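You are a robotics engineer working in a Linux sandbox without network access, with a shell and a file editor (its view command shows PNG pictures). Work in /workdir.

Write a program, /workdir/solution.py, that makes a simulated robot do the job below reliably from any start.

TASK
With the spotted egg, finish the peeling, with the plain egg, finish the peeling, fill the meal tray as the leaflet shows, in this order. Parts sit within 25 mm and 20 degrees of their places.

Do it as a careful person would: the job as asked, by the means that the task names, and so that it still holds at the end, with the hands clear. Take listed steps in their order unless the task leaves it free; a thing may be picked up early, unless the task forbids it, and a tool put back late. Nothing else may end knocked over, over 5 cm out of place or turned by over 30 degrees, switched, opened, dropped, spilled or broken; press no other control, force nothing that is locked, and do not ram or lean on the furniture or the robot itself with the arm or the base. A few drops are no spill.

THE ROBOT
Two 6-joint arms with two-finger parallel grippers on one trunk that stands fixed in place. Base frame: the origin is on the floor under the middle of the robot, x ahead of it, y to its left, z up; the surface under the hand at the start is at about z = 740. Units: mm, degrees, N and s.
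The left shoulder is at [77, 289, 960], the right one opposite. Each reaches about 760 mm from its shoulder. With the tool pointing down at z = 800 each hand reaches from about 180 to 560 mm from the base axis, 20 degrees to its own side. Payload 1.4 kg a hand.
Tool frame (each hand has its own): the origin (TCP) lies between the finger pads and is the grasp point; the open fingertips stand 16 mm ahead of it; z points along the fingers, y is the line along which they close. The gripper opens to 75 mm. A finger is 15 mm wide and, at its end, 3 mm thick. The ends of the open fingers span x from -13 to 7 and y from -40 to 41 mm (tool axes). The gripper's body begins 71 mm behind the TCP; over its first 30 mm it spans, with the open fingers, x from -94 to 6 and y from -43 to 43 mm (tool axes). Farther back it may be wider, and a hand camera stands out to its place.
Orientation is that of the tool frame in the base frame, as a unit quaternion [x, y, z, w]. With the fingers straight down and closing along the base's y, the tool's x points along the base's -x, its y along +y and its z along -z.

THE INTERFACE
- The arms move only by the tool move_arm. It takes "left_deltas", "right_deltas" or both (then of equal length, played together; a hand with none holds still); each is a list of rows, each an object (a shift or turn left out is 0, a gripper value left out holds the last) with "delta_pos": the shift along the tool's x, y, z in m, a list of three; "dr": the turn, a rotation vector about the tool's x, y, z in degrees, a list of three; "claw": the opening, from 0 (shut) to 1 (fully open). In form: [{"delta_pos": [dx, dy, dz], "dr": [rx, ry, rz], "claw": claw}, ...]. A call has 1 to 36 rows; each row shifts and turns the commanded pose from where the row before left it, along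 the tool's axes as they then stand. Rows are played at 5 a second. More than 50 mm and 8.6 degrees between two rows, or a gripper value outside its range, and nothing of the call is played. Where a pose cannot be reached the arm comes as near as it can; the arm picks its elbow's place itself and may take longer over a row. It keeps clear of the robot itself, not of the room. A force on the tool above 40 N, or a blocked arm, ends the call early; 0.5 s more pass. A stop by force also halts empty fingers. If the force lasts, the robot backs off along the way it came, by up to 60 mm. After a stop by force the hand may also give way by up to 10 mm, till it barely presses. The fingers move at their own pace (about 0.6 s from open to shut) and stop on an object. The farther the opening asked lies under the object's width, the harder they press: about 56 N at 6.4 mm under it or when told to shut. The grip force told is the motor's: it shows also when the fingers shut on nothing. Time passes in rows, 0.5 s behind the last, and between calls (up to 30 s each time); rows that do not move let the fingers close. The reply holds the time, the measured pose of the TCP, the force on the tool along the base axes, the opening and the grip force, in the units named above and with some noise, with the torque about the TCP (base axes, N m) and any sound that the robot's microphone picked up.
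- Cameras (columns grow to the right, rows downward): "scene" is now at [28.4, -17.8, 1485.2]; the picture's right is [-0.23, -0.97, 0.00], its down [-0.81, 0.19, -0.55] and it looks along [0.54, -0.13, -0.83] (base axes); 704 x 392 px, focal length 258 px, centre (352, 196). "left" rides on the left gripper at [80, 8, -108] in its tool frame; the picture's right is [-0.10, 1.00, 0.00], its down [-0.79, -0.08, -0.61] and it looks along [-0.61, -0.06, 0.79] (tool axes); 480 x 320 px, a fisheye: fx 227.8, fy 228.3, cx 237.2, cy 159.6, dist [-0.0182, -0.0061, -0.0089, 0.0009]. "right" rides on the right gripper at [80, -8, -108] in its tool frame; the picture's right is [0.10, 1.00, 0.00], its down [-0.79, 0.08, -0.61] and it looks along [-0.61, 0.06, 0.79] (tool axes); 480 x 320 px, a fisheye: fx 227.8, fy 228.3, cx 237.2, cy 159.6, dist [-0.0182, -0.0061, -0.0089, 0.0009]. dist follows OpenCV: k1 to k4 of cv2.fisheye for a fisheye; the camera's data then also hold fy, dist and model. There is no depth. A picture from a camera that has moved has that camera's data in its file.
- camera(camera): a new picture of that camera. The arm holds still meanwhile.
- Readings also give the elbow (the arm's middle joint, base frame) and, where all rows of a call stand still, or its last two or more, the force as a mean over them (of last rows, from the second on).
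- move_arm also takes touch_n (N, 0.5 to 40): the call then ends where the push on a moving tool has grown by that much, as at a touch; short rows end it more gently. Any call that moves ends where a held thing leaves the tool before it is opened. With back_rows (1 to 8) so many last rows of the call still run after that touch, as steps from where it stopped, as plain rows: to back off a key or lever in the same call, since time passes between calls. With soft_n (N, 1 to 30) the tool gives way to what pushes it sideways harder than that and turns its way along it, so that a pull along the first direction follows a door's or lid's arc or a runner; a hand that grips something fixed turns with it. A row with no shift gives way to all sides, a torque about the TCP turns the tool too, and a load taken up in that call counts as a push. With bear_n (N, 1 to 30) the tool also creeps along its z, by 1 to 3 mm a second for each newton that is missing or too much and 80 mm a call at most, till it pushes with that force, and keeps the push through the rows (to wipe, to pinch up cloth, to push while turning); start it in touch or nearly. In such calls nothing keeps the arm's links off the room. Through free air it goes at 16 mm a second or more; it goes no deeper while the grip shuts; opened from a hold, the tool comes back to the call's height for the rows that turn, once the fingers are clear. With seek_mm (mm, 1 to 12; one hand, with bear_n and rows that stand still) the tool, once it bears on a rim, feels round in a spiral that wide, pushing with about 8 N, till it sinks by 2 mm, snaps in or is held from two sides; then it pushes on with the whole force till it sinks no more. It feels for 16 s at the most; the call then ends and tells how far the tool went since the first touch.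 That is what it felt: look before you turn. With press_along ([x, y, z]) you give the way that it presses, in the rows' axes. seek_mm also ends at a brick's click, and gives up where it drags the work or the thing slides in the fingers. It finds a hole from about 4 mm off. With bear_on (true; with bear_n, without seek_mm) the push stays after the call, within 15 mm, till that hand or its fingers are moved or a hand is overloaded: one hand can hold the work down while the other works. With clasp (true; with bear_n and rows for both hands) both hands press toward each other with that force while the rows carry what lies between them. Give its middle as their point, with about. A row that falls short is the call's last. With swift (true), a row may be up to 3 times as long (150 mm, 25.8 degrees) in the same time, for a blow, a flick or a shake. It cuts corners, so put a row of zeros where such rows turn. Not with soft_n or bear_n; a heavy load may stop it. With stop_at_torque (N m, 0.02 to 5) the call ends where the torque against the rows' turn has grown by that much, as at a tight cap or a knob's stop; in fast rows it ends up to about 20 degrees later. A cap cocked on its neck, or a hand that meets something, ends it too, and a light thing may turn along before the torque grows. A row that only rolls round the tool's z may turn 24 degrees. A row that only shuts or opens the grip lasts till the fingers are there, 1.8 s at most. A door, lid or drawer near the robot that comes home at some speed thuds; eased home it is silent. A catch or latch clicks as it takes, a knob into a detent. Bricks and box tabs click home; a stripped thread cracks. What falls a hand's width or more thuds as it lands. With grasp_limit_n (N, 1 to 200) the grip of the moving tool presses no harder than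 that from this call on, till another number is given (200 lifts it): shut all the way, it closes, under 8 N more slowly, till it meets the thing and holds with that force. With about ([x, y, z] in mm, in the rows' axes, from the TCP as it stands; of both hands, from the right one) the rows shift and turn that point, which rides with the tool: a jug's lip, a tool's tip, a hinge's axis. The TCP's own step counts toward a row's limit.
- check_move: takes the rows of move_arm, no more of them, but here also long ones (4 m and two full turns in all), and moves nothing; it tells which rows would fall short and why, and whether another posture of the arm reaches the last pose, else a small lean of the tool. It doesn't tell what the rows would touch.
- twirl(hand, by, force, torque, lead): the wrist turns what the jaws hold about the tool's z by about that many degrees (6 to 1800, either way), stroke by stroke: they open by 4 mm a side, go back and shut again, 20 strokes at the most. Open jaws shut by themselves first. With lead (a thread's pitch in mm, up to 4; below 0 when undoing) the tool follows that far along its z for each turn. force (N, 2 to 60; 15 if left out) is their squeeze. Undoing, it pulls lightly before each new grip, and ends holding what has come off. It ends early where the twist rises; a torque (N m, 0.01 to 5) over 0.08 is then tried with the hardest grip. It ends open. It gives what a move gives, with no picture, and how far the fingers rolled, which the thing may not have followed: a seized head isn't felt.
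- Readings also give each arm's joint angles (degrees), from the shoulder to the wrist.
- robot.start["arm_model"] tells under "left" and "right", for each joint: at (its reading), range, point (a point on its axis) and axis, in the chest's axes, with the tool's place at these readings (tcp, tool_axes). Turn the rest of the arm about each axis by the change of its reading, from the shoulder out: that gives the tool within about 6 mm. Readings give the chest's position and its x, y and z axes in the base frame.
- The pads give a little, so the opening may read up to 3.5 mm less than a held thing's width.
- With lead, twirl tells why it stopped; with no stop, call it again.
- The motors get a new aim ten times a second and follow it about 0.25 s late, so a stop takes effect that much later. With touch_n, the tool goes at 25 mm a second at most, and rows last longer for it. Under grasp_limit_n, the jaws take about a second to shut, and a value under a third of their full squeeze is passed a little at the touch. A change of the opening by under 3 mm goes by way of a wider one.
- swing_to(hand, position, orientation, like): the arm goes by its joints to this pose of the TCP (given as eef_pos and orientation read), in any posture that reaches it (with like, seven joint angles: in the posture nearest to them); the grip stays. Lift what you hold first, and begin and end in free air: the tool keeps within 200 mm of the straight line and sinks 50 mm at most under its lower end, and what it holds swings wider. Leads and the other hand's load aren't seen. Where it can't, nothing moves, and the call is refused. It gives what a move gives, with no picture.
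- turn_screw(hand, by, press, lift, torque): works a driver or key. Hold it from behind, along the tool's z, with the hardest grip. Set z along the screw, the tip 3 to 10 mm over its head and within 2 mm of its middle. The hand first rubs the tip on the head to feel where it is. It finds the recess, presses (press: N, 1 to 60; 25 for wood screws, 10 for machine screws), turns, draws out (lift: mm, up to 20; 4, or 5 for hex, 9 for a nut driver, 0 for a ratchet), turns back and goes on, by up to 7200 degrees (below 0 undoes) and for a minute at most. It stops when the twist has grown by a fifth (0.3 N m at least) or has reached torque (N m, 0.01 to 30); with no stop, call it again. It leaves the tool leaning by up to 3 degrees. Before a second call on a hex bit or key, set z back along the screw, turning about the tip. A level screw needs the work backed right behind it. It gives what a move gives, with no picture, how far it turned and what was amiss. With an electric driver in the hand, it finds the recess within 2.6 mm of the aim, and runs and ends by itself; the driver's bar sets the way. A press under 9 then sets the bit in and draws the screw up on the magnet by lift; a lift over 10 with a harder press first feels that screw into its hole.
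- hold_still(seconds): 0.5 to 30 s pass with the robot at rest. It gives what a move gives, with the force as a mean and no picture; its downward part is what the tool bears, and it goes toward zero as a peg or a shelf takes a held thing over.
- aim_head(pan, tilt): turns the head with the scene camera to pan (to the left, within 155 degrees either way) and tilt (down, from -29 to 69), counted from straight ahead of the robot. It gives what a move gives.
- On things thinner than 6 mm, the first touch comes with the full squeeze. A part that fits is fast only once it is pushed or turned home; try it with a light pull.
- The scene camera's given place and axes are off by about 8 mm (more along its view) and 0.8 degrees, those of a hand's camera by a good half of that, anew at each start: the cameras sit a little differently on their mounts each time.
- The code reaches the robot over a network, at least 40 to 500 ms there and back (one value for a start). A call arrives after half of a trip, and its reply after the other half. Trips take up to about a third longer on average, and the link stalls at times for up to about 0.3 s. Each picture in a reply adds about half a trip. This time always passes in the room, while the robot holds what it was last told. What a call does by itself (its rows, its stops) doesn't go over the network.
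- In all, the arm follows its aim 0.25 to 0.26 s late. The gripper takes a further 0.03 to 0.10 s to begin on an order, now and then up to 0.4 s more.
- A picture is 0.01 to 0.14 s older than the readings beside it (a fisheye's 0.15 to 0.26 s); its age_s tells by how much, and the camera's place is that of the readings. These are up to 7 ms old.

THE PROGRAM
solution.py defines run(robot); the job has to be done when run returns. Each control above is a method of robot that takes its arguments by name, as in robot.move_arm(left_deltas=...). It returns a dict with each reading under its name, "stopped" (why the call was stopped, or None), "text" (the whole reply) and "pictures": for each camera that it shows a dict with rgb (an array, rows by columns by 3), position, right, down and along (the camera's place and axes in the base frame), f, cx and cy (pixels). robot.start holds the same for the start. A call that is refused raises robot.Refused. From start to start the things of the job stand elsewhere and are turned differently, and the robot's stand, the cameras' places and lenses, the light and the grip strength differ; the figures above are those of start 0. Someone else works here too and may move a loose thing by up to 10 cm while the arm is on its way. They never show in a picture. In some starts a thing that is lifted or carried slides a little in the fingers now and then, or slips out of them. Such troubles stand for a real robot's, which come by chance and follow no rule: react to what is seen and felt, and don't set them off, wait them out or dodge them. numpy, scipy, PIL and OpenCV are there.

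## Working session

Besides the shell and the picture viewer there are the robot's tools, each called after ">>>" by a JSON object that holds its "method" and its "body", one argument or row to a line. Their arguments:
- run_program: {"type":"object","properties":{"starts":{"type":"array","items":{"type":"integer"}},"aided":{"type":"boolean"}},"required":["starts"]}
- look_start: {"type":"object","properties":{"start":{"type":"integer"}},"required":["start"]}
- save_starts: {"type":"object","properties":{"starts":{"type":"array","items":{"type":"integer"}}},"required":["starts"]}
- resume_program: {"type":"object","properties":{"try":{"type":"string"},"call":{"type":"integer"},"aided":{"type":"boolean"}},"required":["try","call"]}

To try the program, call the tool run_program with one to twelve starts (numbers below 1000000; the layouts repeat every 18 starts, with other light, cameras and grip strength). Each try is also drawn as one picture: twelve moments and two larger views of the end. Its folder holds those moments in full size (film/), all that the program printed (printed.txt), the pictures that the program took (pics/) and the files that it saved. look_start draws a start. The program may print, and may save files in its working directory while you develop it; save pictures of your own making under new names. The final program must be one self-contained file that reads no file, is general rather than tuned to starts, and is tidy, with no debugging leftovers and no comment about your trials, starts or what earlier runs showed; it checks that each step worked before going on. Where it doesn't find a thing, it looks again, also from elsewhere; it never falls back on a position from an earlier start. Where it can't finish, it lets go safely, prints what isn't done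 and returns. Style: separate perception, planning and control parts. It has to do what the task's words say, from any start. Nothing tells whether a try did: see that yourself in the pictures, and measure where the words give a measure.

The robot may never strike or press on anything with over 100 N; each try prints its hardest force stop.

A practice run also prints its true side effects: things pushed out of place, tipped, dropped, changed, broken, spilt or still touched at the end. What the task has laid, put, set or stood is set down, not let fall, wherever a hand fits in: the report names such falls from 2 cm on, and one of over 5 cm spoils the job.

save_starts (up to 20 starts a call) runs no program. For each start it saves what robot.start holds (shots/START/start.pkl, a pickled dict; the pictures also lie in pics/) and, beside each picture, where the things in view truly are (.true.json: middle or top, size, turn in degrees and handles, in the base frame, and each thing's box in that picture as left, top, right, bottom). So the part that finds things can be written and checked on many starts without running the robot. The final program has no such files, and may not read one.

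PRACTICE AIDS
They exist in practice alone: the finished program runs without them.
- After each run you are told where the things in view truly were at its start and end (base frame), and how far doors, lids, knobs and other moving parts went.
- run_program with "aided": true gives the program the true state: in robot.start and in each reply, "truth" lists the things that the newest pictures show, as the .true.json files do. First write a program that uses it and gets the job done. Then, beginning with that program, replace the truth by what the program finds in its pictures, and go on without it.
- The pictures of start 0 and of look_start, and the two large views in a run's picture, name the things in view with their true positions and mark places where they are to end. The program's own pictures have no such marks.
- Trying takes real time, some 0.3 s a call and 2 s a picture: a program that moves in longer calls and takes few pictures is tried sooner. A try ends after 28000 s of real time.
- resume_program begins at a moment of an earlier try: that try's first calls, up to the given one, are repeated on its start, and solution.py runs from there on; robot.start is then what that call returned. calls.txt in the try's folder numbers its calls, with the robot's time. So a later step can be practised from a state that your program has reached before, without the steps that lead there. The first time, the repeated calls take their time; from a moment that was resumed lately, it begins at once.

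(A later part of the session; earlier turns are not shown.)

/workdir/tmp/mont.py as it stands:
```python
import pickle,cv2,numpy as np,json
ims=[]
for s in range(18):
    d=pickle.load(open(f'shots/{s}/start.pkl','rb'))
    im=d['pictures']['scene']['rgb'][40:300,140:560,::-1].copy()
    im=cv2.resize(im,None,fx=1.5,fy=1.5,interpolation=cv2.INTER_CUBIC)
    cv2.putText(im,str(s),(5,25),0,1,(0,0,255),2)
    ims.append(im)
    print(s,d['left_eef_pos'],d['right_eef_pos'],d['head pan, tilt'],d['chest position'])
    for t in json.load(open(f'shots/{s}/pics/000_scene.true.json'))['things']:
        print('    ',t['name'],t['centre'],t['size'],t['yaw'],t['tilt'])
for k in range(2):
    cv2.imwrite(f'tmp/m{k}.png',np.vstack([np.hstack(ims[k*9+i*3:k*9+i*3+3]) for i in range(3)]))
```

View /workdir/tmp/a.png

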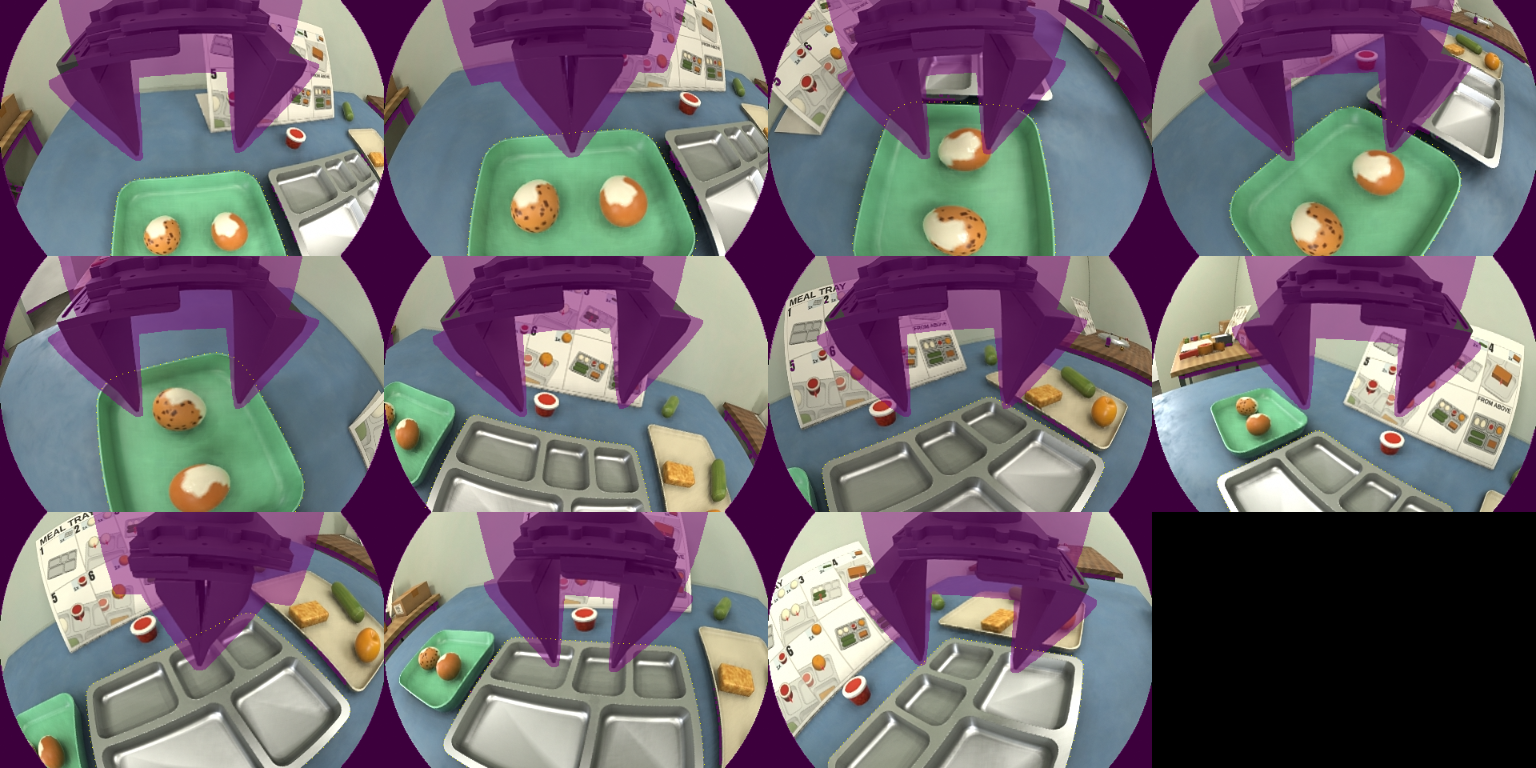

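View /workdir/tmp/b.png

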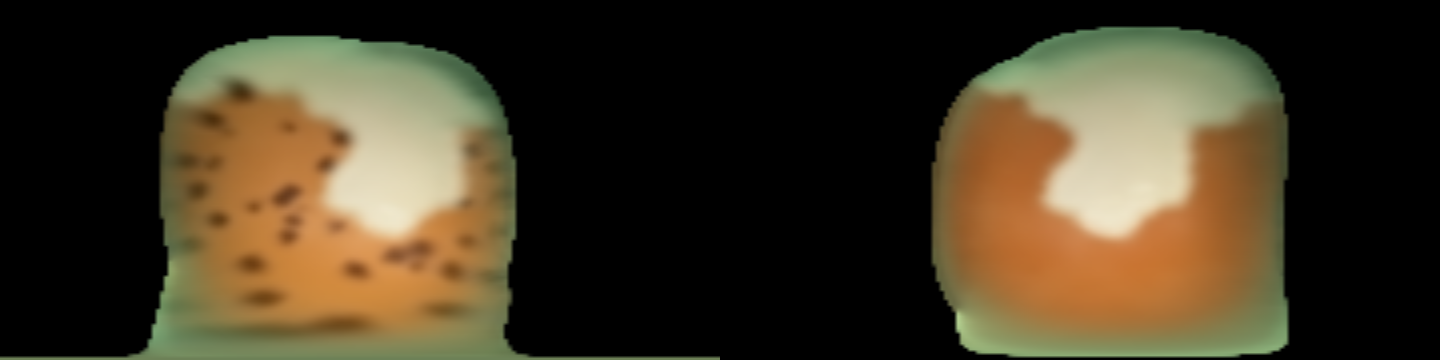

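```bash
cd /workdir && ls -la . src dev runs && cat src/a_geometry.py
```

```text
.:
total 44
drwxr-xr-x  9 agent agent 4096 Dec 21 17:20 .
drwxr-xr-x 22 root  root  4096 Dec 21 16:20 ..
drwxr-xr-x  2 agent agent 4096 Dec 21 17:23 dev
drwxr-xr-x  2 agent agent 4096 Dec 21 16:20 pics
drwxr-xr-x 22 agent agent 4096 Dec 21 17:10 runs
drwxr-xr-x 40 agent agent 4096 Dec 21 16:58 shots
-rw-r--r--  1 agent agent 7690 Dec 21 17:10 solution.py
drwxr-xr-x  2 agent agent 4096 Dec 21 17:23 src
drwxr-xr-x  3 agent agent 4096 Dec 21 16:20 start0
drwxr-xr-x  2 agent agent 4096 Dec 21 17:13 tmp

dev:
total 76
drwxr-xr-x 2 agent agent 4096 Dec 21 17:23 .
drwxr-xr-x 9 agent agent 4096 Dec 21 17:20 ..
-rw-r--r-- 1 agent agent 1215 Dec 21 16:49 boxpose.py
-rw-r--r-- 1 agent agent  940 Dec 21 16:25 e1.py
-rw-r--r-- 1 agent agent 1251 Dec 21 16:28 e2.py
-rw-r--r-- 1 agent agent 1149 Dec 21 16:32 e3.py
-rw-r--r-- 1 agent agent 1343 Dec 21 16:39 e4.py
-rw-r--r-- 1 agent agent 1220 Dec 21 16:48 e5.py
-rw-r--r-- 1 agent agent 1604 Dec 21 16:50 e6.py
-rw-r--r-- 1 agent agent  966 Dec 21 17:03 e7.py
-rw-r--r-- 1 agent agent  851 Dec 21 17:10 e8.py
-rw-r--r-- 1 agent agent 1051 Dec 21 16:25 kin.py
-rw-r--r-- 1 agent agent  355 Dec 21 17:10 layouts.py
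-rw-r--r-- 1 agent agent 6839 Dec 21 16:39 lib0.py
-rw-r--r-- 1 agent agent  811 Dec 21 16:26 mont.py
-rw-r--r-- 1 agent agent 1192 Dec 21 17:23 off.py
-rw-r--r-- 1 agent agent 6374 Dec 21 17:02 per0.py

runs:
total 88
drwxr-xr-x 22 agent agent 4096 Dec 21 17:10 .
drwxr-xr-x  9 agent agent 4096 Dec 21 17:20 ..
drwxr-xr-x  3 agent agent 4096 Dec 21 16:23 002_start1
drwxr-xr-x  4 agent agent 4096 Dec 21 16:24 003_start0
drwxr-xr-x  4 agent agent 4096 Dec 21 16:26 004_start0
drwxr-xr-x  4 agent agent 4096 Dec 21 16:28 005_start0
drwxr-xr-x  4 agent agent 4096 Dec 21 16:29 006_start0
drwxr-xr-x  4 agent agent 4096 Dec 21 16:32 007_start0
drwxr-xr-x  4 agent agent 4096 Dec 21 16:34 008_start0
drwxr-xr-x  4 agent agent 4096 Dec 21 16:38 009_start0
drwxr-xr-x  4 agent agent 4096 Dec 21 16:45 010_start0
drwxr-xr-x  4 agent agent 4096 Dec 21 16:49 011_start1
drwxr-xr-x  4 agent agent 4096 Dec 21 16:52 012_start1
drwxr-xr-x  4 agent agent 4096 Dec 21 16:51 012_start13
drwxr-xr-x  4 agent agent 4096 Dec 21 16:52 012_start17
drwxr-xr-x  4 agent agent 4096 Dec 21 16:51 012_start2
drwxr-xr-x  4 agent agent 4096 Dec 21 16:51 012_start3
drwxr-xr-x  4 agent agent 4096 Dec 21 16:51 012_start5
drwxr-xr-x  4 agent agent 4096 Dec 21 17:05 014_start0
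drwxr-xr-x  4 agent agent 4096 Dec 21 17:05 014_start1
drwxr-xr-x  4 agent agent 4096 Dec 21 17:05 014_start5
drwxr-xr-x  4 agent agent 4096 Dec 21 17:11 015_start1

src:
total 36
drwxr-xr-x 2 agent agent  4096 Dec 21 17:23 .
drwxr-xr-x 9 agent agent  4096 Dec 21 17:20 ..
-rw-r--r-- 1 agent agent  8496 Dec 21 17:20 a_geometry.py
-rw-r--r-- 1 agent agent 14701 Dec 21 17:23 b_perception.py
"""Peel two eggs in their dish, then fill the meal tray as its leaflet shows.

Units are mm, degrees, N and s. A pose is a 4 x 4 matrix in the base frame;
most functions also take stacks of poses.
"""
from dataclasses import dataclass
from functools import cached_property

import cv2
import numpy as np
from scipy.ndimage import map_coordinates
from scipy.optimize import least_squares
from scipy.spatial.transform import Rotation

# ======================================================================
# Geometry
# ======================================================================

X, Y, Z = np.eye(3)


def turn(axis, degrees):
    """Pose that turns about an axis through the origin."""
    vector = np.asarray(degrees, float)[..., None] * axis
    T = np.zeros(vector.shape[:-1] + (4, 4))
    R = Rotation.from_rotvec(vector.reshape(-1, 3), degrees=True).as_matrix()
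    T[..., :3, :3] = R.reshape(vector.shape[:-1] + (3, 3))
    T[..., 3, 3] = 1
    return T


def shift(offset):
    """Pose that only shifts."""
    offset = np.asarray(offset, float)
    T = np.tile(np.eye(4), offset.shape[:-1] + (1, 1))
    T[..., :3, 3] = offset
    return T


def at(T):
    """Position of a pose."""
    return T[..., :3, 3]


def attitude(T):
    """The pose without its position."""
    return shift(-at(T)) @ T


def inverse(T):
    return np.linalg.inv(T)


def transform(T, points):
    return points @ np.swapaxes(T[..., :3, :3], -1, -2) + at(T)[..., None, :]


def nudged(T, step):
    """The pose shifted by step[:3] and turned about its own origin by step[3:] (base axes)."""
    return shift(at(T) + step[:3]) @ turn(np.asarray(step[3:], float), 1.0) @ attitude(T)


def step_between(A, B):
    """The step for which nudged(A, step) is B."""
    rotation = Rotation.from_matrix(B[:3, :3] @ A[:3, :3].T).as_rotvec(degrees=True)
    return np.r_[at(B) - at(A), rotation]


def yaw_of(T):
    return np.degrees(np.arctan2(T[..., 1, 0], T[..., 0, 0]))


def level(position, yaw):
    """Pose of a thing that lies level."""
    return shift(position) @ turn(Z, yaw)


def wrap(angle, period=360.0):
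    return (angle + period / 2) % period - period / 2


def norm(vectors):
    return np.linalg.norm(vectors, axis=-1)


def unit(vectors):
    return vectors / (norm(vectors)[..., None] + 1e-9)


def dot(a, b):
    return np.sum(a * b, axis=-1)


def ramp(value, zero, one):
    return np.clip((value - zero) / (one - zero), 0, 1)


def combinations(*values):
    """All combinations of the values, as one flat array for each."""
    return [grid.ravel() for grid in np.meshgrid(*values, indexing='ij')]


def tool_attitude(closing, lean=0.0, tilt=0.0):
    """Fingers down and closing along the yaw `closing`; `lean` tips the hand about that
    line toward its camera, and `tilt` takes that line out of the level."""
    return turn(Z, np.asarray(closing) - 90) @ turn(X, tilt) @ turn(Y, 180 - np.asarray(lean))


# ---------------------------------------------------------------- the arms

SIDE = {'left': 1, 'right': -1}
UPPER_ARM, FOREARM, WRIST_LINK, SHOULDER_OFFSET = 264.0, 252.24, 74.0, 20.0
FOREARM_KINK = 13.76
WRIST_IN_TOOL = np.array([-44.0, 0.0, -166.3])
JOINT_LIMITS = np.array([[-140, 140], [-88, 118], [2, 175], [-88, 88], [-88, 88], [-118, 118]], float)
FULL_OPENING = 75.0
FINGERTIP = 16.0


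def arm_base(hand):
    return np.array([60.0, 300.0 * SIDE[hand], 960.0])


def azimuth(hand, position):
    offset = position - arm_base(hand)
    return np.degrees(np.arctan2(offset[..., 1], offset[..., 0]))


def joints(hand, T):
    """Joint angles for a tool pose, and the length that the stretched arm would have to spare."""
    wrist = transform(T, WRIST_IN_TOOL[None])[..., 0, :] - arm_base(hand)
    swing = np.arctan2(wrist[..., 1], wrist[..., 0])
    out = np.stack([np.cos(swing), np.sin(swing), 0 * swing], -1)
    x, z = T[..., :3, 0], T[..., :3, 2]
    pitch = np.arctan2(dot(z, out), -z[..., 2])
    r = dot(wrist, out) - WRIST_LINK * np.sin(pitch) - SHOULDER_OFFSET
    h = wrist[..., 2] + WRIST_LINK * np.cos(pitch)
    d = np.hypot(r, h)

    def corner(a, b, opposite):
        return np.degrees(np.arccos(np.clip((a * a + b * b - opposite ** 2) / (2 * a * b), -1, 1)))

    shoulder = np.degrees(np.arctan2(r, h)) - corner(UPPER_ARM, d, FOREARM)
    elbow = 180 - corner(UPPER_ARM, FOREARM, d) + FOREARM_KINK
    sideways = np.arcsin(np.clip(dot(z, np.cross(Z, out)), -1, 1))
    unrolled = -np.cos(pitch)[..., None] * out - np.sin(pitch)[..., None] * Z
    roll = np.arctan2(dot(x, np.cross(z, unrolled)), dot(x, unrolled))
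    q = np.stack([np.degrees(swing), shoulder, elbow, 180 - np.degrees(pitch) - shoulder - elbow,
                  np.degrees(sideways), np.degrees(roll)], -1)
    return q, UPPER_ARM + FOREARM - d


def tool_pose(hand, q):
    """The tool pose for joint angles."""
    swing, shoulder, elbow, wrist, sideways, roll = np.moveaxis(q, -1, 0)
    return (shift(arm_base(hand)) @ turn(Z, swing) @ shift(SHOULDER_OFFSET * X)
            @ turn(Y, shoulder) @ shift(UPPER_ARM * Z)
            @ turn(Y, elbow - FOREARM_KINK) @ shift(FOREARM * Z)
            @ turn(Y, wrist + FOREARM_KINK) @ shift(WRIST_LINK * Z)
            @ turn(X, -sideways) @ turn(Z, roll) @ shift(-WRIST_IN_TOOL))


def reach_margin(hand, T):
    """How far a tool pose lies inside the arm's reach: the least of mm and degrees to spare."""
    q, spare = joints(hand, T)
    return np.minimum(spare, np.minimum(q - JOINT_LIMITS[:, 0], JOINT_LIMITS[:, 1] - q).min(-1))


# ---------------------------------------------------------------- the things

TABLE_Z = 740.0


def rounded_rectangle(length, width, radius, z):
    angle = np.radians(np.repeat([0, 90, 180, 270], 7) + np.tile(np.linspace(0, 90, 7), 4))
    corners = np.repeat([[1, 1], [-1, 1], [-1, -1], [1, -1]], 7, 0) * [length / 2 - radius, width / 2 - radius]
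    return np.c_[corners + radius * np.c_[np.cos(angle), np.sin(angle)], np.full(len(angle), z)]


def revolved(xs, radii):
    """Points on a body that is round about its x axis."""
    angle = np.radians(np.arange(0, 360, 12))
    return np.vstack([np.c_[np.full(len(angle), x), r * np.cos(angle), r * np.sin(angle)]
                      for x, r in zip(xs, radii)])


def ovoid(size, taper=0.0):
    angle = np.radians(np.linspace(4, 176, 21))
    return revolved(np.cos(angle), np.sin(angle) * (1 - taper * np.cos(angle))) * np.array(size) / 2


@dataclass(frozen=True, eq=False)
class Kind:
    """A sort of thing. Its frame is at its middle, with x along its length."""
    name: str
    size: tuple
    outline: np.ndarray     # points whose silhouette has the kind's colour
    period: float           # turn about the vertical after which it looks the same; 0 if round

    @property
    def half(self):
        return np.array(self.size, float) / 2


EGG = Kind('egg', (57, 44.5, 44.5), ovoid((57, 44.5, 44.5), 0.1), 360)
ROLL = Kind('roll', (118, 37, 35),
            revolved([-59, -55, -48, 48, 55, 59], [8, 14.5, 18, 18, 14.5, 8]) * [1, 1.02, 0.98], 180)
TEMPEH = Kind('tempeh', (68, 44, 19),
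              np.vstack([rounded_rectangle(68 - cut, 44 - cut, 4, z)
                         for cut, z in ((4, -9.5), (0, -7), (0, 7), (4, 9.5))]), 180)
TUB = Kind('tub', (48, 48, 29), rounded_rectangle(34, 34, 17, 14.5), 0)
TANGERINE = Kind('tangerine', (52, 52, 46), ovoid((52, 52, 46)), 0)
DISH = Kind('dish', (210, 180, 30),
            np.vstack([rounded_rectangle(210, 180, 36, 15), rounded_rectangle(186, 156, 25, -15)]), 180)
PLATTER = Kind('platter', (200, 300, 14), rounded_rectangle(200, 300, 22, 7), 180)
TRAY = Kind('tray', (280, 216, 26), rounded_rectangle(280, 216, 18, 13), 180)
FLOOR_THICKNESS = {DISH: 3.0, PLATTER: 4.0, TRAY: 1.5}

# The tray's compartments: middle x, middle y, length, width (tray frame).
COMPARTMENTS = np.array([[-73.4, 55.7, 110.2, 80.5], [22.5, 55.7, 62.4, 80.5], [95.8, 55.7, 66.3, 80.5],
                         [-54.4, -45.7, 148.2, 101.7], [78.8, -45.7, 99.7, 101.7]])
COMPARTMENT_RADIUS = 15.0

# What the leaflet shows, in its order: thing, kind, x, y and yaw in the tray's frame.
MEAL = (('spotted egg', EGG, -98.0, 55.7, 90.0), ('plain egg', EGG, -48.8, 55.7, 90.0),
        ('first roll', ROLL, -54.4, -22.7, 0.0), ('second roll', ROLL, -54.4, -68.7, 0.0),
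        ('tempeh', TEMPEH, 78.8, -45.7, 0.0), ('tub', TUB, 22.5, 55.7, 0.0),
        ('tangerine', TANGERINE, 95.8, 55.7, 0.0))


@dataclass(eq=False)
class Thing:
    name: str
    kind: Kind
    pose: np.ndarray = None
```

```bash
cd /workdir && cat src/b_perception.py && cat dev/off.py && cat dev/layouts.py && cat dev/mont.py
```

```text
# ======================================================================
# Perception
# ======================================================================

TABLE_TINT = np.array([-0.20, 0.21])    # log(red / green), log(blue / green) where steel is neutral
WORK_AREA = np.array([[200.0, -680.0], [920.0, 520.0]])


def camera_pose(picture):
    u, _, vt = np.linalg.svd(np.array([picture['right'], picture['down'], picture['along']], float).T)
    T = shift(picture['position'])
    T[:3, :3] = u @ vt
    return T


def sample(image, pixels):
    """Values of an image at pixel places; zero outside it."""
    return map_coordinates(np.asarray(image, np.float32), [pixels[..., 1], pixels[..., 0]], order=1, cval=0)


class View:
    """One picture with its camera's model and its colours."""

    def __init__(self, picture, pose, tint=TABLE_TINT):
        self.rgb = np.asarray(picture['rgb'])[..., :3]
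        self.pose = pose
        self.focal = np.array([picture['f'], picture.get('fy', picture['f'])], float)
        self.centre = np.array([picture['cx'], picture['cy']], float)
        self.fisheye = np.array(picture['dist'], float) if picture.get('model') == 'fisheye' else None
        smooth = cv2.GaussianBlur(self.rgb.astype(np.float32), (0, 0), 0.6)
        self.brightness = smooth.max(-1)
        logs = np.log(smooth + 6)
        ratios = logs[..., [0, 2]] - logs[..., [1]]
        self.tint = self._table_tint(ratios, tint)
        self.red, self.blue = np.moveaxis(ratios - self.tint + TABLE_TINT, -1, 0)
        black = (self.brightness < 12) | ((self.brightness < 50) & (np.hypot(self.red, self.blue) < 0.14))
        self.seen = cv2.dilate(black.astype(np.uint8), np.ones((3, 3))) == 0

    def _table_tint(self, ratios, fallback):
        """The table's colour in this picture, which gives the white balance."""
        rows, columns = (grid.astype(int) for grid in combinations(*(np.arange(0, n, 4) for n in ratios.shape[:2])))
        pixels = np.c_[columns, rows]
        ground = self.on_plane(pixels, TABLE_Z)[:, :2]
        usable = ((ground > WORK_AREA[0]) & (ground < WORK_AREA[1])).all(1) & (self.brightness[rows, columns] > 40)
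        colours = ratios[rows, columns][usable]
        blueness = colours[:, 1] - colours[:, 0]
        blueness[colours[:, 1] < -0.04] = 0
        if np.sum(blueness > 0.18) < 120:
            return fallback
        return np.median(colours[blueness > np.percentile(blueness[blueness > 0.18], 80) - 0.06], 0)

    def _distort(self, angle):
        return 1 + np.polyval(np.r_[self.fisheye[::-1], 0], angle ** 2)

    def project(self, points):
        local = (points - at(self.pose)) @ self.pose[:3, :3]
        if self.fisheye is None:
            return local[..., :2] / np.maximum(local[..., 2:], 1e-3) * self.focal + self.centre
        angle = np.minimum(np.arctan2(norm(local[..., :2]), local[..., 2]), 1.5)
        return unit(local[..., :2]) * (angle * self._distort(angle))[..., None] * self.focal + self.centre

    def rays(self, pixels):
        plane = (pixels - self.centre) / self.focal
        if self.fisheye is None:
            local = unit(np.concatenate([plane, np.ones_like(plane[..., :1])], -1))
        else:
            angle = norm(plane)
            for _ in range(6):
                angle = norm(plane) / self._distort(angle)
            local = np.concatenate([unit(plane) * np.sin(angle)[..., None], np.cos(angle)[..., None]], -1)
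        return local @ self.pose[:3, :3].T

    def along_to_plane(self, directions, z):
        return at(self.pose) + directions * (z - at(self.pose)[2]) / np.minimum(directions[..., 2:], -1e-3)

    def on_plane(self, pixels, z):
        return self.along_to_plane(self.rays(pixels), z)

    def hide(self, points, margin=2):
        """Mark what lies behind a convex body as not seen."""
        mask = np.zeros(self.seen.shape, np.uint8)
        cv2.fillPoly(mask, [np.round(self.project(silhouette(self, points)[0])).astype(np.int32)], 1)
        self.seen = self.seen & (cv2.dilate(mask, np.ones((2 * margin + 1,) * 2)) == 0)

    @cached_property
    def orange(self):
        return (ramp(self.red - self.blue, 0.25, 0.7) * ramp(self.red, 0.0, 0.14)
                * ramp(self.red + self.blue, 0.45, 0.25))

    @cached_property
    def pale(self):
        return ramp(self.red, -0.24, -0.1) * ramp(self.blue, 0.1, 0.04) * (1 - self.orange)

    def colour_of(self, kind):
        """How well each pixel's colour suits a kind, from 0 to 1."""
        red, blue = self.red, self.blue
        if kind is TRAY:
            return ramp(np.hypot(red, blue), 0.27, 0.05)
        if kind is PLATTER:
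            return ramp(np.hypot(red - 0.07, blue + 0.13), 0.27, 0.05)
        if kind is DISH:
            return ramp(red + blue, -0.05, -0.45) * ramp(red - blue, 0.2, 0.05)
        if kind is ROLL:
            return ramp(red + blue, -0.08, -0.5) * ramp(red, 0.14, 0.02) * ramp(red - blue, -0.05, 0.15)
        if kind is TUB:
            return ramp(red + blue, 0.08, 0.7)
        if kind is EGG:
            return self.orange + 0.65 * self.pale * ramp(blue, 0.0, -0.09)
        return self.orange


# ---------------------------------------------------------------- outlines

def silhouette(view, points, spacing=3.0):
    """Evenly spaced points on the silhouette of a convex body, and its direction there."""
    offsets = points - at(view.pose)
    ahead = unit(unit(offsets).mean(0))
    across = unit(np.cross(ahead, np.eye(3)[np.argmin(abs(ahead))]))
    flat = np.c_[offsets @ across, offsets @ np.cross(ahead, across)] / np.maximum(offsets @ ahead, 1.0)[:, None]
    hull = cv2.convexHull((flat * 1000).astype(np.float32), returnPoints=False)[:, 0]
    return along_loop(points[hull], spacing)


def along_loop(corners, spacing):
    loop = np.vstack([corners, corners[:1]])
    run = np.r_[0, np.cumsum(norm(np.diff(loop, axis=0)))]
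    stations = np.linspace(0, run[-1], max(24, int(run[-1] / spacing)), endpoint=False)

    def point(where):
        return np.stack([np.interp(where % run[-1], run, column) for column in loop.T], -1)

    return point(stations), unit(point(stations + 1.5) - point(stations - 1.5))


def image_normals(view, points, directions, inside):
    """Pixels of points on an edge, and the unit normals there that lead away from `inside`."""
    pixels = view.project(points)
    tangents = unit(view.project(points + directions) - pixels)
    normals = np.c_[tangents[:, 1], -tangents[:, 0]]
    away = pixels - view.project(points + 2 * unit(inside - points))
    return pixels, normals * np.where(dot(normals, away) < 0, -1, 1)[:, None]


def find_steps(image, seen, pixels, normals, reach, least, either_way=False):
    """Along each normal, the place where the image falls most steeply; and which places count."""
    offsets = np.arange(-reach - 2.5, reach + 2.6, 0.5)
    line = pixels[:, None] + normals[:, None] * offsets[:, None]
    kernel = np.array([1, 2, 2, 2, 0, -2, -2, -2, -1]) / 7
    window = np.lib.stride_tricks.sliding_window_view
    fall = window(sample(image, line), len(kernel), axis=1) @ kernel
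    fall = abs(fall) if either_way else fall
    fall[~window(sample(seen, line) > 0.99, len(kernel), axis=1).all(-1)] = np.nan
    offsets = offsets[4:-4]
    peak = np.nan_to_num(fall * (1 - 0.3 * (offsets / reach) ** 2)).argmax(1).clip(1, len(offsets) - 2)
    before, top, after = (fall[np.arange(len(pixels)), peak + k] for k in (-1, 0, 1))
    found = (top > least) & (top > 0.95 * before) & (top > 0.95 * after)
    fine = np.nan_to_num(0.25 * (before - after) / np.minimum(before - 2 * top + after, -1e-6)).clip(-0.5, 0.5)
    return pixels + normals * (offsets[peak] + fine)[:, None], found


def tray_seams(pose):
    """Points, directions and middles of the edges of the tray's compartments."""
    for x, y, length, width in COMPARTMENTS:
        loop = rounded_rectangle(length, width, COMPARTMENT_RADIUS, TRAY.half[2]) + [x, y, 0]
        loop = transform(pose, loop)
        yield (*along_loop(loop, 8.0), loop.mean(0))


def fit_outline(view, kind, guess, spread, reaches=(7, 4, 2.5, 2)):
    """Move a guessed pose until the kind's outline lies on the picture's edges.

    `spread` holds the likely errors of the guess (three shifts, three turns). Returns the pose,
    the share of the visible outline that lies on an edge, and the share that is visible.
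    """
    colour = view.colour_of(kind)
    step = np.zeros(6)
    for reach in reaches:
        pose = nudged(guess, step)
        body = transform(pose, kind.outline)
        points, directions = silhouette(view, body, max(2.5, kind.size[0] / 55))
        pixels, normals = image_normals(view, points, directions, body.mean(0))
        visible = np.minimum(sample(view.seen, pixels - 3 * normals), sample(view.seen, pixels + 3 * normals)) > 0.99
        edges, found = find_steps(colour, view.seen, pixels, normals, reach, 0.15)
        parts = [(points[found], edges[found], normals[found])]
        if kind is TRAY and reach <= 4:
            for points, directions, middle in tray_seams(pose):
                pixels, normals = image_normals(view, points, directions, middle)
                edges, good = find_steps(np.log(view.brightness + 6), view.seen, pixels, normals, reach, 0.06, True)
                parts.append((points[good], edges[good], normals[good]))
        points, edges, normals = (np.vstack(column) for column in zip(*parts))
        local = transform(inverse(pose), points)
        softness = max(0.6, reach / 4)

        def misses(trial):
            return dot(view.project(transform(nudged(guess, trial), local)) - edges, normals)

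        def cost(trial):
            miss = misses(trial) / softness
            return np.r_[np.sign(miss) * np.sqrt(np.log1p(miss ** 2)) * 0.6, trial / spread]

        step = least_squares(cost, step, max_nfev=12).x
    agreeing = np.sum(abs(misses(step)[:found.sum()]) < 1.3)
    return nudged(guess, step), min(1.0, agreeing / max(visible.sum(), 1)), visible.mean()


# ---------------------------------------------------------------- searching

def ground_grid(middle, reach, cell):
    """Points on a level grid about `middle`; rows run along x and columns along y."""
    xs, ys = (np.arange(-int(r / cell), int(r / cell) + 1) * cell for r in np.broadcast_to(reach, 2))
    return middle + np.stack(np.meshgrid(xs, ys, [0], indexing='ij'), -1)[:, :, 0]


def footprint(view, body, grid):
    """Mask of the grid points that a convex body covers in the picture."""
    cell = grid[1, 0, 0] - grid[0, 0, 0]
    shadow = (view.along_to_plane(unit(body - at(view.pose)), grid[0, 0, 2]) - grid[0, 0])[:, 1::-1] / cell
    mask = np.zeros(grid.shape[:2], np.uint8)
    cv2.fillConvexPoly(mask, cv2.convexHull(np.round(shadow.clip(-999, 999) * 16).astype(np.int32)), 1, shift=4)
    return mask


def correlate(image, template):
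    return cv2.filter2D(image.astype(np.float32), -1, template.astype(np.float32), borderType=cv2.BORDER_CONSTANT)


def search(view, kind, middle, reach, most=4):
    """Level poses within `reach` of `middle` whose silhouette has the kind's colour, best first."""
    cell = 4.0 if kind.size[0] > 150 else 2.0
    radius = 1.25 * np.hypot(*kind.half[:2]) + 18
    grid = ground_grid(middle, np.add(reach, radius), cell)
    pixels = view.project(grid)
    seen = sample(view.seen, pixels)
    colour = sample(view.colour_of(kind), pixels) * seen
    patch = ground_grid(middle, radius, cell)
    yaws = np.arange(0, min(kind.period, 180), 5 if kind.size[0] > 150 else 10) if kind.period else [0]
    scores = []
    for yaw in yaws:
        inside = footprint(view, transform(level(middle, yaw), kind.outline), patch)
        ring = cv2.dilate(inside, np.ones((7, 7))) - cv2.dilate(inside, np.ones((3, 3)))
        scores.append(correlate(2 * colour - seen, inside / inside.sum())
                      - 0.7 * correlate(colour, ring / ring.sum()))
    best = np.where((abs(grid - middle)[..., :2] <= reach).all(-1), np.max(scores, 0), -1)
    hits = []
    while len(hits) < most and best.max() > 0.05:
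        spot = np.unravel_index(best.argmax(), best.shape)
        pose = level(grid[spot], yaws[np.argmax([score[spot] for score in scores])])
        hits.append((float(best[spot]), pose))
        best[(abs(transform(inverse(pose), grid)) < 1.3 * kind.half).all(-1)] = -1
    return hits


# ---------------------------------------------------------------- the hand in its own camera

# Corners of an open finger's silhouette near its tip (tool frame): apex, inner edge, outer edge.
FINGER_EDGES = np.array([[10.7, 36.25, 20.0], [-11.0, 37.0, 4.0], [5.0, 46.9, -11.1]])


def mount_error(view, tool):
    """The step (base axes) from the camera's given pose to its true one, judged by where the
    open fingers appear; None if they can't be made out."""
    share = np.linspace(0.33, 1, 12)[:, None]
    lines = [(apex + share * (end - apex), np.tile(unit(end - apex), (12, 1)), apex + share * (other - apex))
             for apex, inner, outer in (transform(tool, FINGER_EDGES * [1, side, 1]) for side in (1, -1))
             for end, other in ((inner, outer), (outer, inner))]
    points, directions, inside = (np.vstack(column) for column in zip(*lines))
    normals = image_normals(view, points, directions, inside)[1]
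    darkness = -np.log(view.brightness + 10)
    shifts = np.stack(combinations(*[np.arange(-15, 15.1, 1.5)] * 2, np.arange(-24, 24.1, 4)), -1)
    shifts = shifts @ view.pose[:3, :3].T
    pixels = view.project(points - shifts[:, None])
    contrast = sample(darkness, pixels - 1.5 * normals) - sample(darkness, pixels + 2 * normals)
    step = np.r_[shifts[contrast.clip(-0.3, 0.3).sum(1).argmax()], 0, 0, 0]

    def finger_pixels(trial):
        return view.project(transform(view.pose @ inverse(nudged(view.pose, trial)), points))

    for reach in (2.5, 1.5):
        edges, found = find_steps(-view.brightness, np.ones_like(darkness), finger_pixels(step), normals, reach, 4)
        fit = least_squares(lambda trial: np.r_[dot(finger_pixels(trial) - edges, normals)[found], trial[3:] / 0.4],
                            step, loss='cauchy', f_scale=0.5)
        step = fit.x
    return step if np.sum(abs(fit.fun[:-3]) < 0.6) > 0.7 * len(points) else None


def hide_hand(view, tool, opening):
    """Mark what the hand's own fingers and body cover."""
    finger = np.array([[8, -0.8, 17], [8, 3, 17], [-8, -0.5, 12], [-70, 0, -36], [8, 0, -60], [8, 30, -52],
                       [8, 33, -62]]) + opening / 2 * Y
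    for side in (1, -1):
        view.hide(transform(tool, finger * [1, side, 1]))
    view.hide(transform(tool, np.stack(combinations([-94, 9], [-46, 46], [-110, -57]), -1)))

# offline helpers
import pickle,json,glob,sys,time
for _f in sorted(glob.glob('/workdir/src/[a-e]_*.py')): exec(compile(open(_f).read(),_f,'exec'))
np.set_printoptions(precision=1,suppress=True,linewidth=170)
KIND={'spotted egg':EGG,'plain egg':EGG,'steel meal tray':TRAY,'rice cake roll':ROLL,'fried tempeh':TEMPEH,'chilli sauce tub':TUB,'tangerine':TANGERINE,'green peeling dish':DISH,'serving platter':PLATTER}
def readpose(r,h):
    T=shift(r[h+'_eef_pos']); T[:3,:3]=Rotation.from_quat(r[h+'_orientation']).as_matrix(); return T
def truepose(t): return level(np.array(t['centre'],float),t['yaw'])
def draw(im,view,kind,pose,col=(0,255,255),k=1):
    for q in view.project(silhouette(view,transform(pose,kind.outline),3 if kind.size[0]<150 else 8)[0]):
        cv2.circle(im,tuple(np.round((q+.5)*k-.5).astype(int)),0 if k<2 else 1,col,-1)
def sheet(ims,cols,out='/workdir/tmp/a.png'):
    H=max(i.shape[0] for i in ims);W=max(i.shape[1] for i in ims)
    ims=[cv2.copyMakeBorder(np.ascontiguousarray(i),0,H-i.shape[0],0,W-i.shape[1],0) for i in ims]
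    while len(ims)%cols: ims.append(ims[0]*0)
    cv2.imwrite(out,np.vstack([np.hstack(ims[i:i+cols]) for i in range(0,len(ims),cols)]))
import json,glob,numpy as np
def layout(s):
    T={}
    for k in (s,)+tuple(x for x in range(100,120) if x%18==s):
        for f in glob.glob(f'/workdir/shots/{k}/pics/*.true.json'):
            d=json.load(open(f)); d=d if isinstance(d,list) else d.get('things',d)
            for t in d: T[(t['name'],tuple(t['centre']))]=t
    return list(T.values())
import sys,glob,cv2,numpy as np,os
# usage: mont.py out cols scale [crop x0,y0,x1,y1|-] [rot] files...
out,cols,sc,crop,rot=sys.argv[1],int(sys.argv[2]),float(sys.argv[3]),sys.argv[4],int(sys.argv[5])
ims=[]
for f in sys.argv[6:]:
    im=cv2.imread(f)
    if crop!='-':
        a=list(map(int,crop.split(','))); im=im[a[1]:a[3],a[0]:a[2]]
    if rot and 'scene' not in f: im=im[::-1,::-1]
    im=cv2.resize(im,None,fx=sc,fy=sc,interpolation=cv2.INTER_CUBIC)
    cv2.putText(im,os.path.basename(f)[:-4],(4,16),0,0.55,(0,255,255),2); ims.append(im)
H=max(i.shape[0] for i in ims);W=max(i.shape[1] for i in ims)
ims=[cv2.copyMakeBorder(i,0,H-i.shape[0],0,W-i.shape[1],0) for i in ims]
while len(ims)%cols: ims.append(ims[0]*0)
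cv2.imwrite(out,np.vstack([np.hstack(ims[i:i+cols]) for i in range(0,len(ims),cols)]))
```

```bash
cd /workdir && cat dev/lib0.py && cat dev/e8.py
```

```text
import numpy as np, cv2, pickle, json, time
from scipy.spatial.transform import Rotation as Rot
np.set_printoptions(precision=1, suppress=True, linewidth=160)
A = np.array
def unit(v):
    v = np.asarray(v, float); return v / np.linalg.norm(v)
def rz(a): return Rot.from_euler('z', a, degrees=True).as_matrix()
def ry(a): return Rot.from_euler('y', a, degrees=True).as_matrix()
def rx(a): return Rot.from_euler('x', a, degrees=True).as_matrix()
DOWN = np.diag([-1., 1., -1.])
def tool(yaw=0, pitch=0, roll=0):
    """pitch>0: fingers lean forward (away from the robot)"""
    return rz(yaw) @ ry(-pitch) @ DOWN @ rz(roll)
class Bot:
    def __init__(s, robot):
        s.r = robot; s.last = robot.start; s.cmd = {}; s.log = []
        for h in ('left', 'right'):
            s.cmd[h] = s.pose(h)
    def pose(s, h):
        return A(s.last[h + '_eef_pos'], float), Rot.from_quat(s.last[h + '_orientation']).as_matrix()
    def rows(s, h, p, R, n=None, step=40, astep=7.5, claw=None, frm=None):
        p0, R0 = frm or s.cmd[h]
        rv = Rot.from_matrix(R0.T @ R).as_rotvec(degrees=True)
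        if n is None:
            n = max(1, int(np.ceil(np.linalg.norm(p - p0) / step)), int(np.ceil(np.linalg.norm(rv) / astep)))
        out = []; Rc = R0
        for i in range(n):
            row = {'delta_pos': (Rc.T @ (p - p0) / n / 1000).tolist(), 'dr': (rv / n).tolist()}
            if claw is not None: row['claw'] = claw
            out.append(row); Rc = Rc @ Rot.from_rotvec(rv / n, degrees=True).as_matrix()
        return out
    def go(s, h, p, R, quiet=False, step=40, astep=7.5, claw=None, n=None, hold=0, **kw):
        p = A(p, float)
        if margin(h, p, R) < 1: print('UNREACHABLE', h, p, ik(h, p, R)); return None
        rows = s.rows(h, p, R, n=n, step=step, astep=astep, claw=claw) + [{}] * hold
        for i in range(0, len(rows), 36):
            s.last = s.r.move_arm(**{h + '_deltas': rows[i:i + 36]}, **kw)
            if s.last['stopped']: break
        s.cmd[h] = (p, R)
        if not quiet or s.last['stopped']: s.tell(h)
        if 'now the measured' in s.last['text']: s.cmd[h] = s.pose(h)
        return s.last
    def tell(s, h):
        p, R = s.cmd[h]; q, Q = s.pose(h)
        print('t %.1f' % s.last['t'], h, 'cmd', p, 'err', q - p, 'rot', Rot.from_matrix(Q @ R.T).as_rotvec(degrees=True), 'F', s.last[h + '_ft_force'], 'op', s.last[h + '_opening'], s.last[h + '_grasp_force'], 'stop', s.last['stopped'])
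        extra(s.last)
    def pic(s, c):
        s.last = {**s.last, **s.r.camera(camera=c)}
        return s.last['pictures'][c]
SIDE = {'left': 1, 'right': -1}
LIM = A([[-148, 173], [-88, 118], [2, 175], [-88, 88], [2, 178], [-118, 118]], float)
def ik(h, p, R):
    """joints (6), spare reach in mm"""
    sg = SIDE[h]
    W = p - 166.3 * R[:, 2] - 44 * R[:, 0] - A([60, 300 * sg, 960])
    phi = np.arctan2(W[1], W[0])
    e = A([np.cos(phi), np.sin(phi), 0]); n = A([-e[1], e[0], 0])
    z = R[:, 2]
    pit = np.arctan2(z @ e, -z[2])
    d = np.sin(pit) * e + A([0, 0, -np.cos(pit)])
    a5 = np.cos(pit) * e + A([0, 0, np.sin(pit)])
    J = W - 74 * d
    r, zz = J @ e - 20, J[2]
    L1, L2 = 264., np.hypot(245, 60); D = np.hypot(r, zz)
    spare = L1 + L2 - D; D = min(D, L1 + L2 - 1e-6)
    q2 = np.degrees(np.arctan2(r, zz) - np.arccos(np.clip((L1**2 + D**2 - L2**2) / (2 * L1 * D), -1, 1)))
    q3 = 180 - np.degrees(np.arccos(np.clip((L1**2 + L2**2 - D**2) / (2 * L1 * L2), -1, 1))) + np.degrees(np.arctan2(60, 245))
    q4 = 180 - np.degrees(pit) - q2 - q3
    q5 = 90 + sg * np.degrees(np.arcsin(z @ n))
    x0 = -a5; y0 = np.cross(z, x0)
    q6 = -sg * np.degrees(np.arctan2(R[:, 0] @ y0, R[:, 0] @ x0))
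    return A([-sg * np.degrees(phi), q2, q3, q4, q5, q6]), spare
def margin(h, p, R):
    q, spare = ik(h, A(p, float), R)
    return min(spare, (q - LIM[:, 0]).min(), (LIM[:, 1] - q).min())
def azim(h, p): return np.degrees(np.arctan2(p[1] - 300 * SIDE[h], p[0] - 60))
class Cam:
    def __init__(s, d):
        s.rgb = d.get('rgb'); s.p = A(d['position'], float)
        s.R = A([d['right'], d['down'], d['along']], float).T
        s.f = A([d['f'], d.get('fy', d['f'])], float); s.c = A([d['cx'], d['cy']], float)
        s.k = A(d['dist'], float) if d.get('model') == 'fisheye' else None
    def project(s, P):
        Q = (np.asarray(P, float) - s.p) @ s.R
        if s.k is None: return Q[..., :2] / Q[..., 2:] * s.f + s.c
        r = np.linalg.norm(Q[..., :2], axis=-1, keepdims=True) + 1e-9
        th = np.arctan2(r, Q[..., 2:]); t2 = th * th; k = s.k
        return Q[..., :2] / r * th * (1 + t2 * (k[0] + t2 * (k[1] + t2 * (k[2] + t2 * k[3])))) * s.f + s.c
    def ray(s, uv):
        m = (np.asarray(uv, float) - s.c) / s.f
        if s.k is None:
            Q = np.concatenate([m, np.ones_like(m[..., :1])], -1); Q /= np.linalg.norm(Q, axis=-1, keepdims=True)
        else:
            r = np.linalg.norm(m, axis=-1, keepdims=True) + 1e-9; th = r; k = s.k
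            for _ in range(8):
                t2 = th * th; th = r / (1 + t2 * (k[0] + t2 * (k[1] + t2 * (k[2] + t2 * k[3]))))
            Q = np.concatenate([m / r * np.sin(th), np.cos(th)], -1)
        return Q @ s.R.T
    def on_z(s, uv, z):
        d = s.ray(uv); return s.p + d * ((z - s.p[2]) / d[..., 2:])
def load(f):
    d = json.load(open(f[:-4] + '.json')); d['rgb'] = cv2.imread(f)[..., ::-1].copy(); return Cam(d)
KNOWN = ('t:', 'left_', 'right_', 'chest', 'head pan', 'left joints', 'right joints', 'stops so far')
def extra(r):
    x = [l for l in r['text'].split('\n') if not l.startswith(KNOWN)]
    if x: print('   >>', x)
def truth(r, name):
    return next((t for t in r['truth'] if t['name'] == name), None)
def eggs(r):
    print('   ', [(t['name'], t['centre'], t['yaw'], t['tilt']) + tuple(v for k, v in t.items() if k not in ('name', 'centre', 'yaw', 'tilt', 'size', 'box', 'foot_top_z')) for t in r['truth'] if 'egg' in t['name'] or 'shell' in t['name']])

def lean(h, p, close_yaw, pitch):
    """tool leaning outward by pitch, fingers closing (about) along close_yaw"""
    az = azim(h, p); best = None
    for k in (-360, -180, 0, 180, 360):
        roll = close_yaw - 90 - az + k
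        if best is None or abs(roll) < abs(best): best = roll
    return tool(az, pitch, -best)
def frame(close_yaw, lean_y=0, lean_x=0):
    """tool y along close_yaw; lean_y>0 tips the fingers toward tool -x (camera sinks)"""
    return rz(close_yaw - 90) @ ry(-lean_y) @ DOWN @ rx(lean_x)

def pick_frame(h, p, close_yaw, leans=(0, 6, 12, 18, 24), m=6):
    best = None
    for l in leans:
        for cy in (close_yaw, close_yaw + 180):
            az = azim(h, p)
            R = rz(az) @ ry(-l) @ rz(-az) @ frame(cy)
            g = min(margin(h, p, R), margin(h, p + A([0, 0, 55]), R))
            if g > m and (best is None or g > best[0]): best = (g, R)
        if best: return best[1]
def run(robot):
    b = Bot(robot); log=[]
    def shot(c):
        d=b.pic(c); log.append(dict(cam=c,pic=d,read={k:v for k,v in b.last.items() if k not in('pictures','text','truth')}))
    b.go('left',[260,460,980],tool(35,0),quiet=True,step=50)
    b.go('right',[260,-480,980],tool(-35,0),quiet=True,step=50)
    b.last=robot.aim_head(pan=-10,tilt=40)
    b.go('right',[420,-300,1000],tool(0,20),quiet=True,step=50)
    b.go('right',[450,-150,1150],tool(20,45),quiet=True,step=50)
    for p,y,pit,rolls in(([450,-50,1220],40,90,(0,45,90,-45,-90)),([430,-20,1230],75,90,(-90,-45,0,45,90)),):
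        for r in rolls:
            for claw in (1,):
                b.go('right',p,tool(y,pit,r),hold=3,step=50,claw=claw,quiet=True); shot('scene')
    b.go('right',[450,-150,1150],tool(20,45),quiet=True,step=50)
    pickle.dump(log,open('log.pkl','wb'))
```

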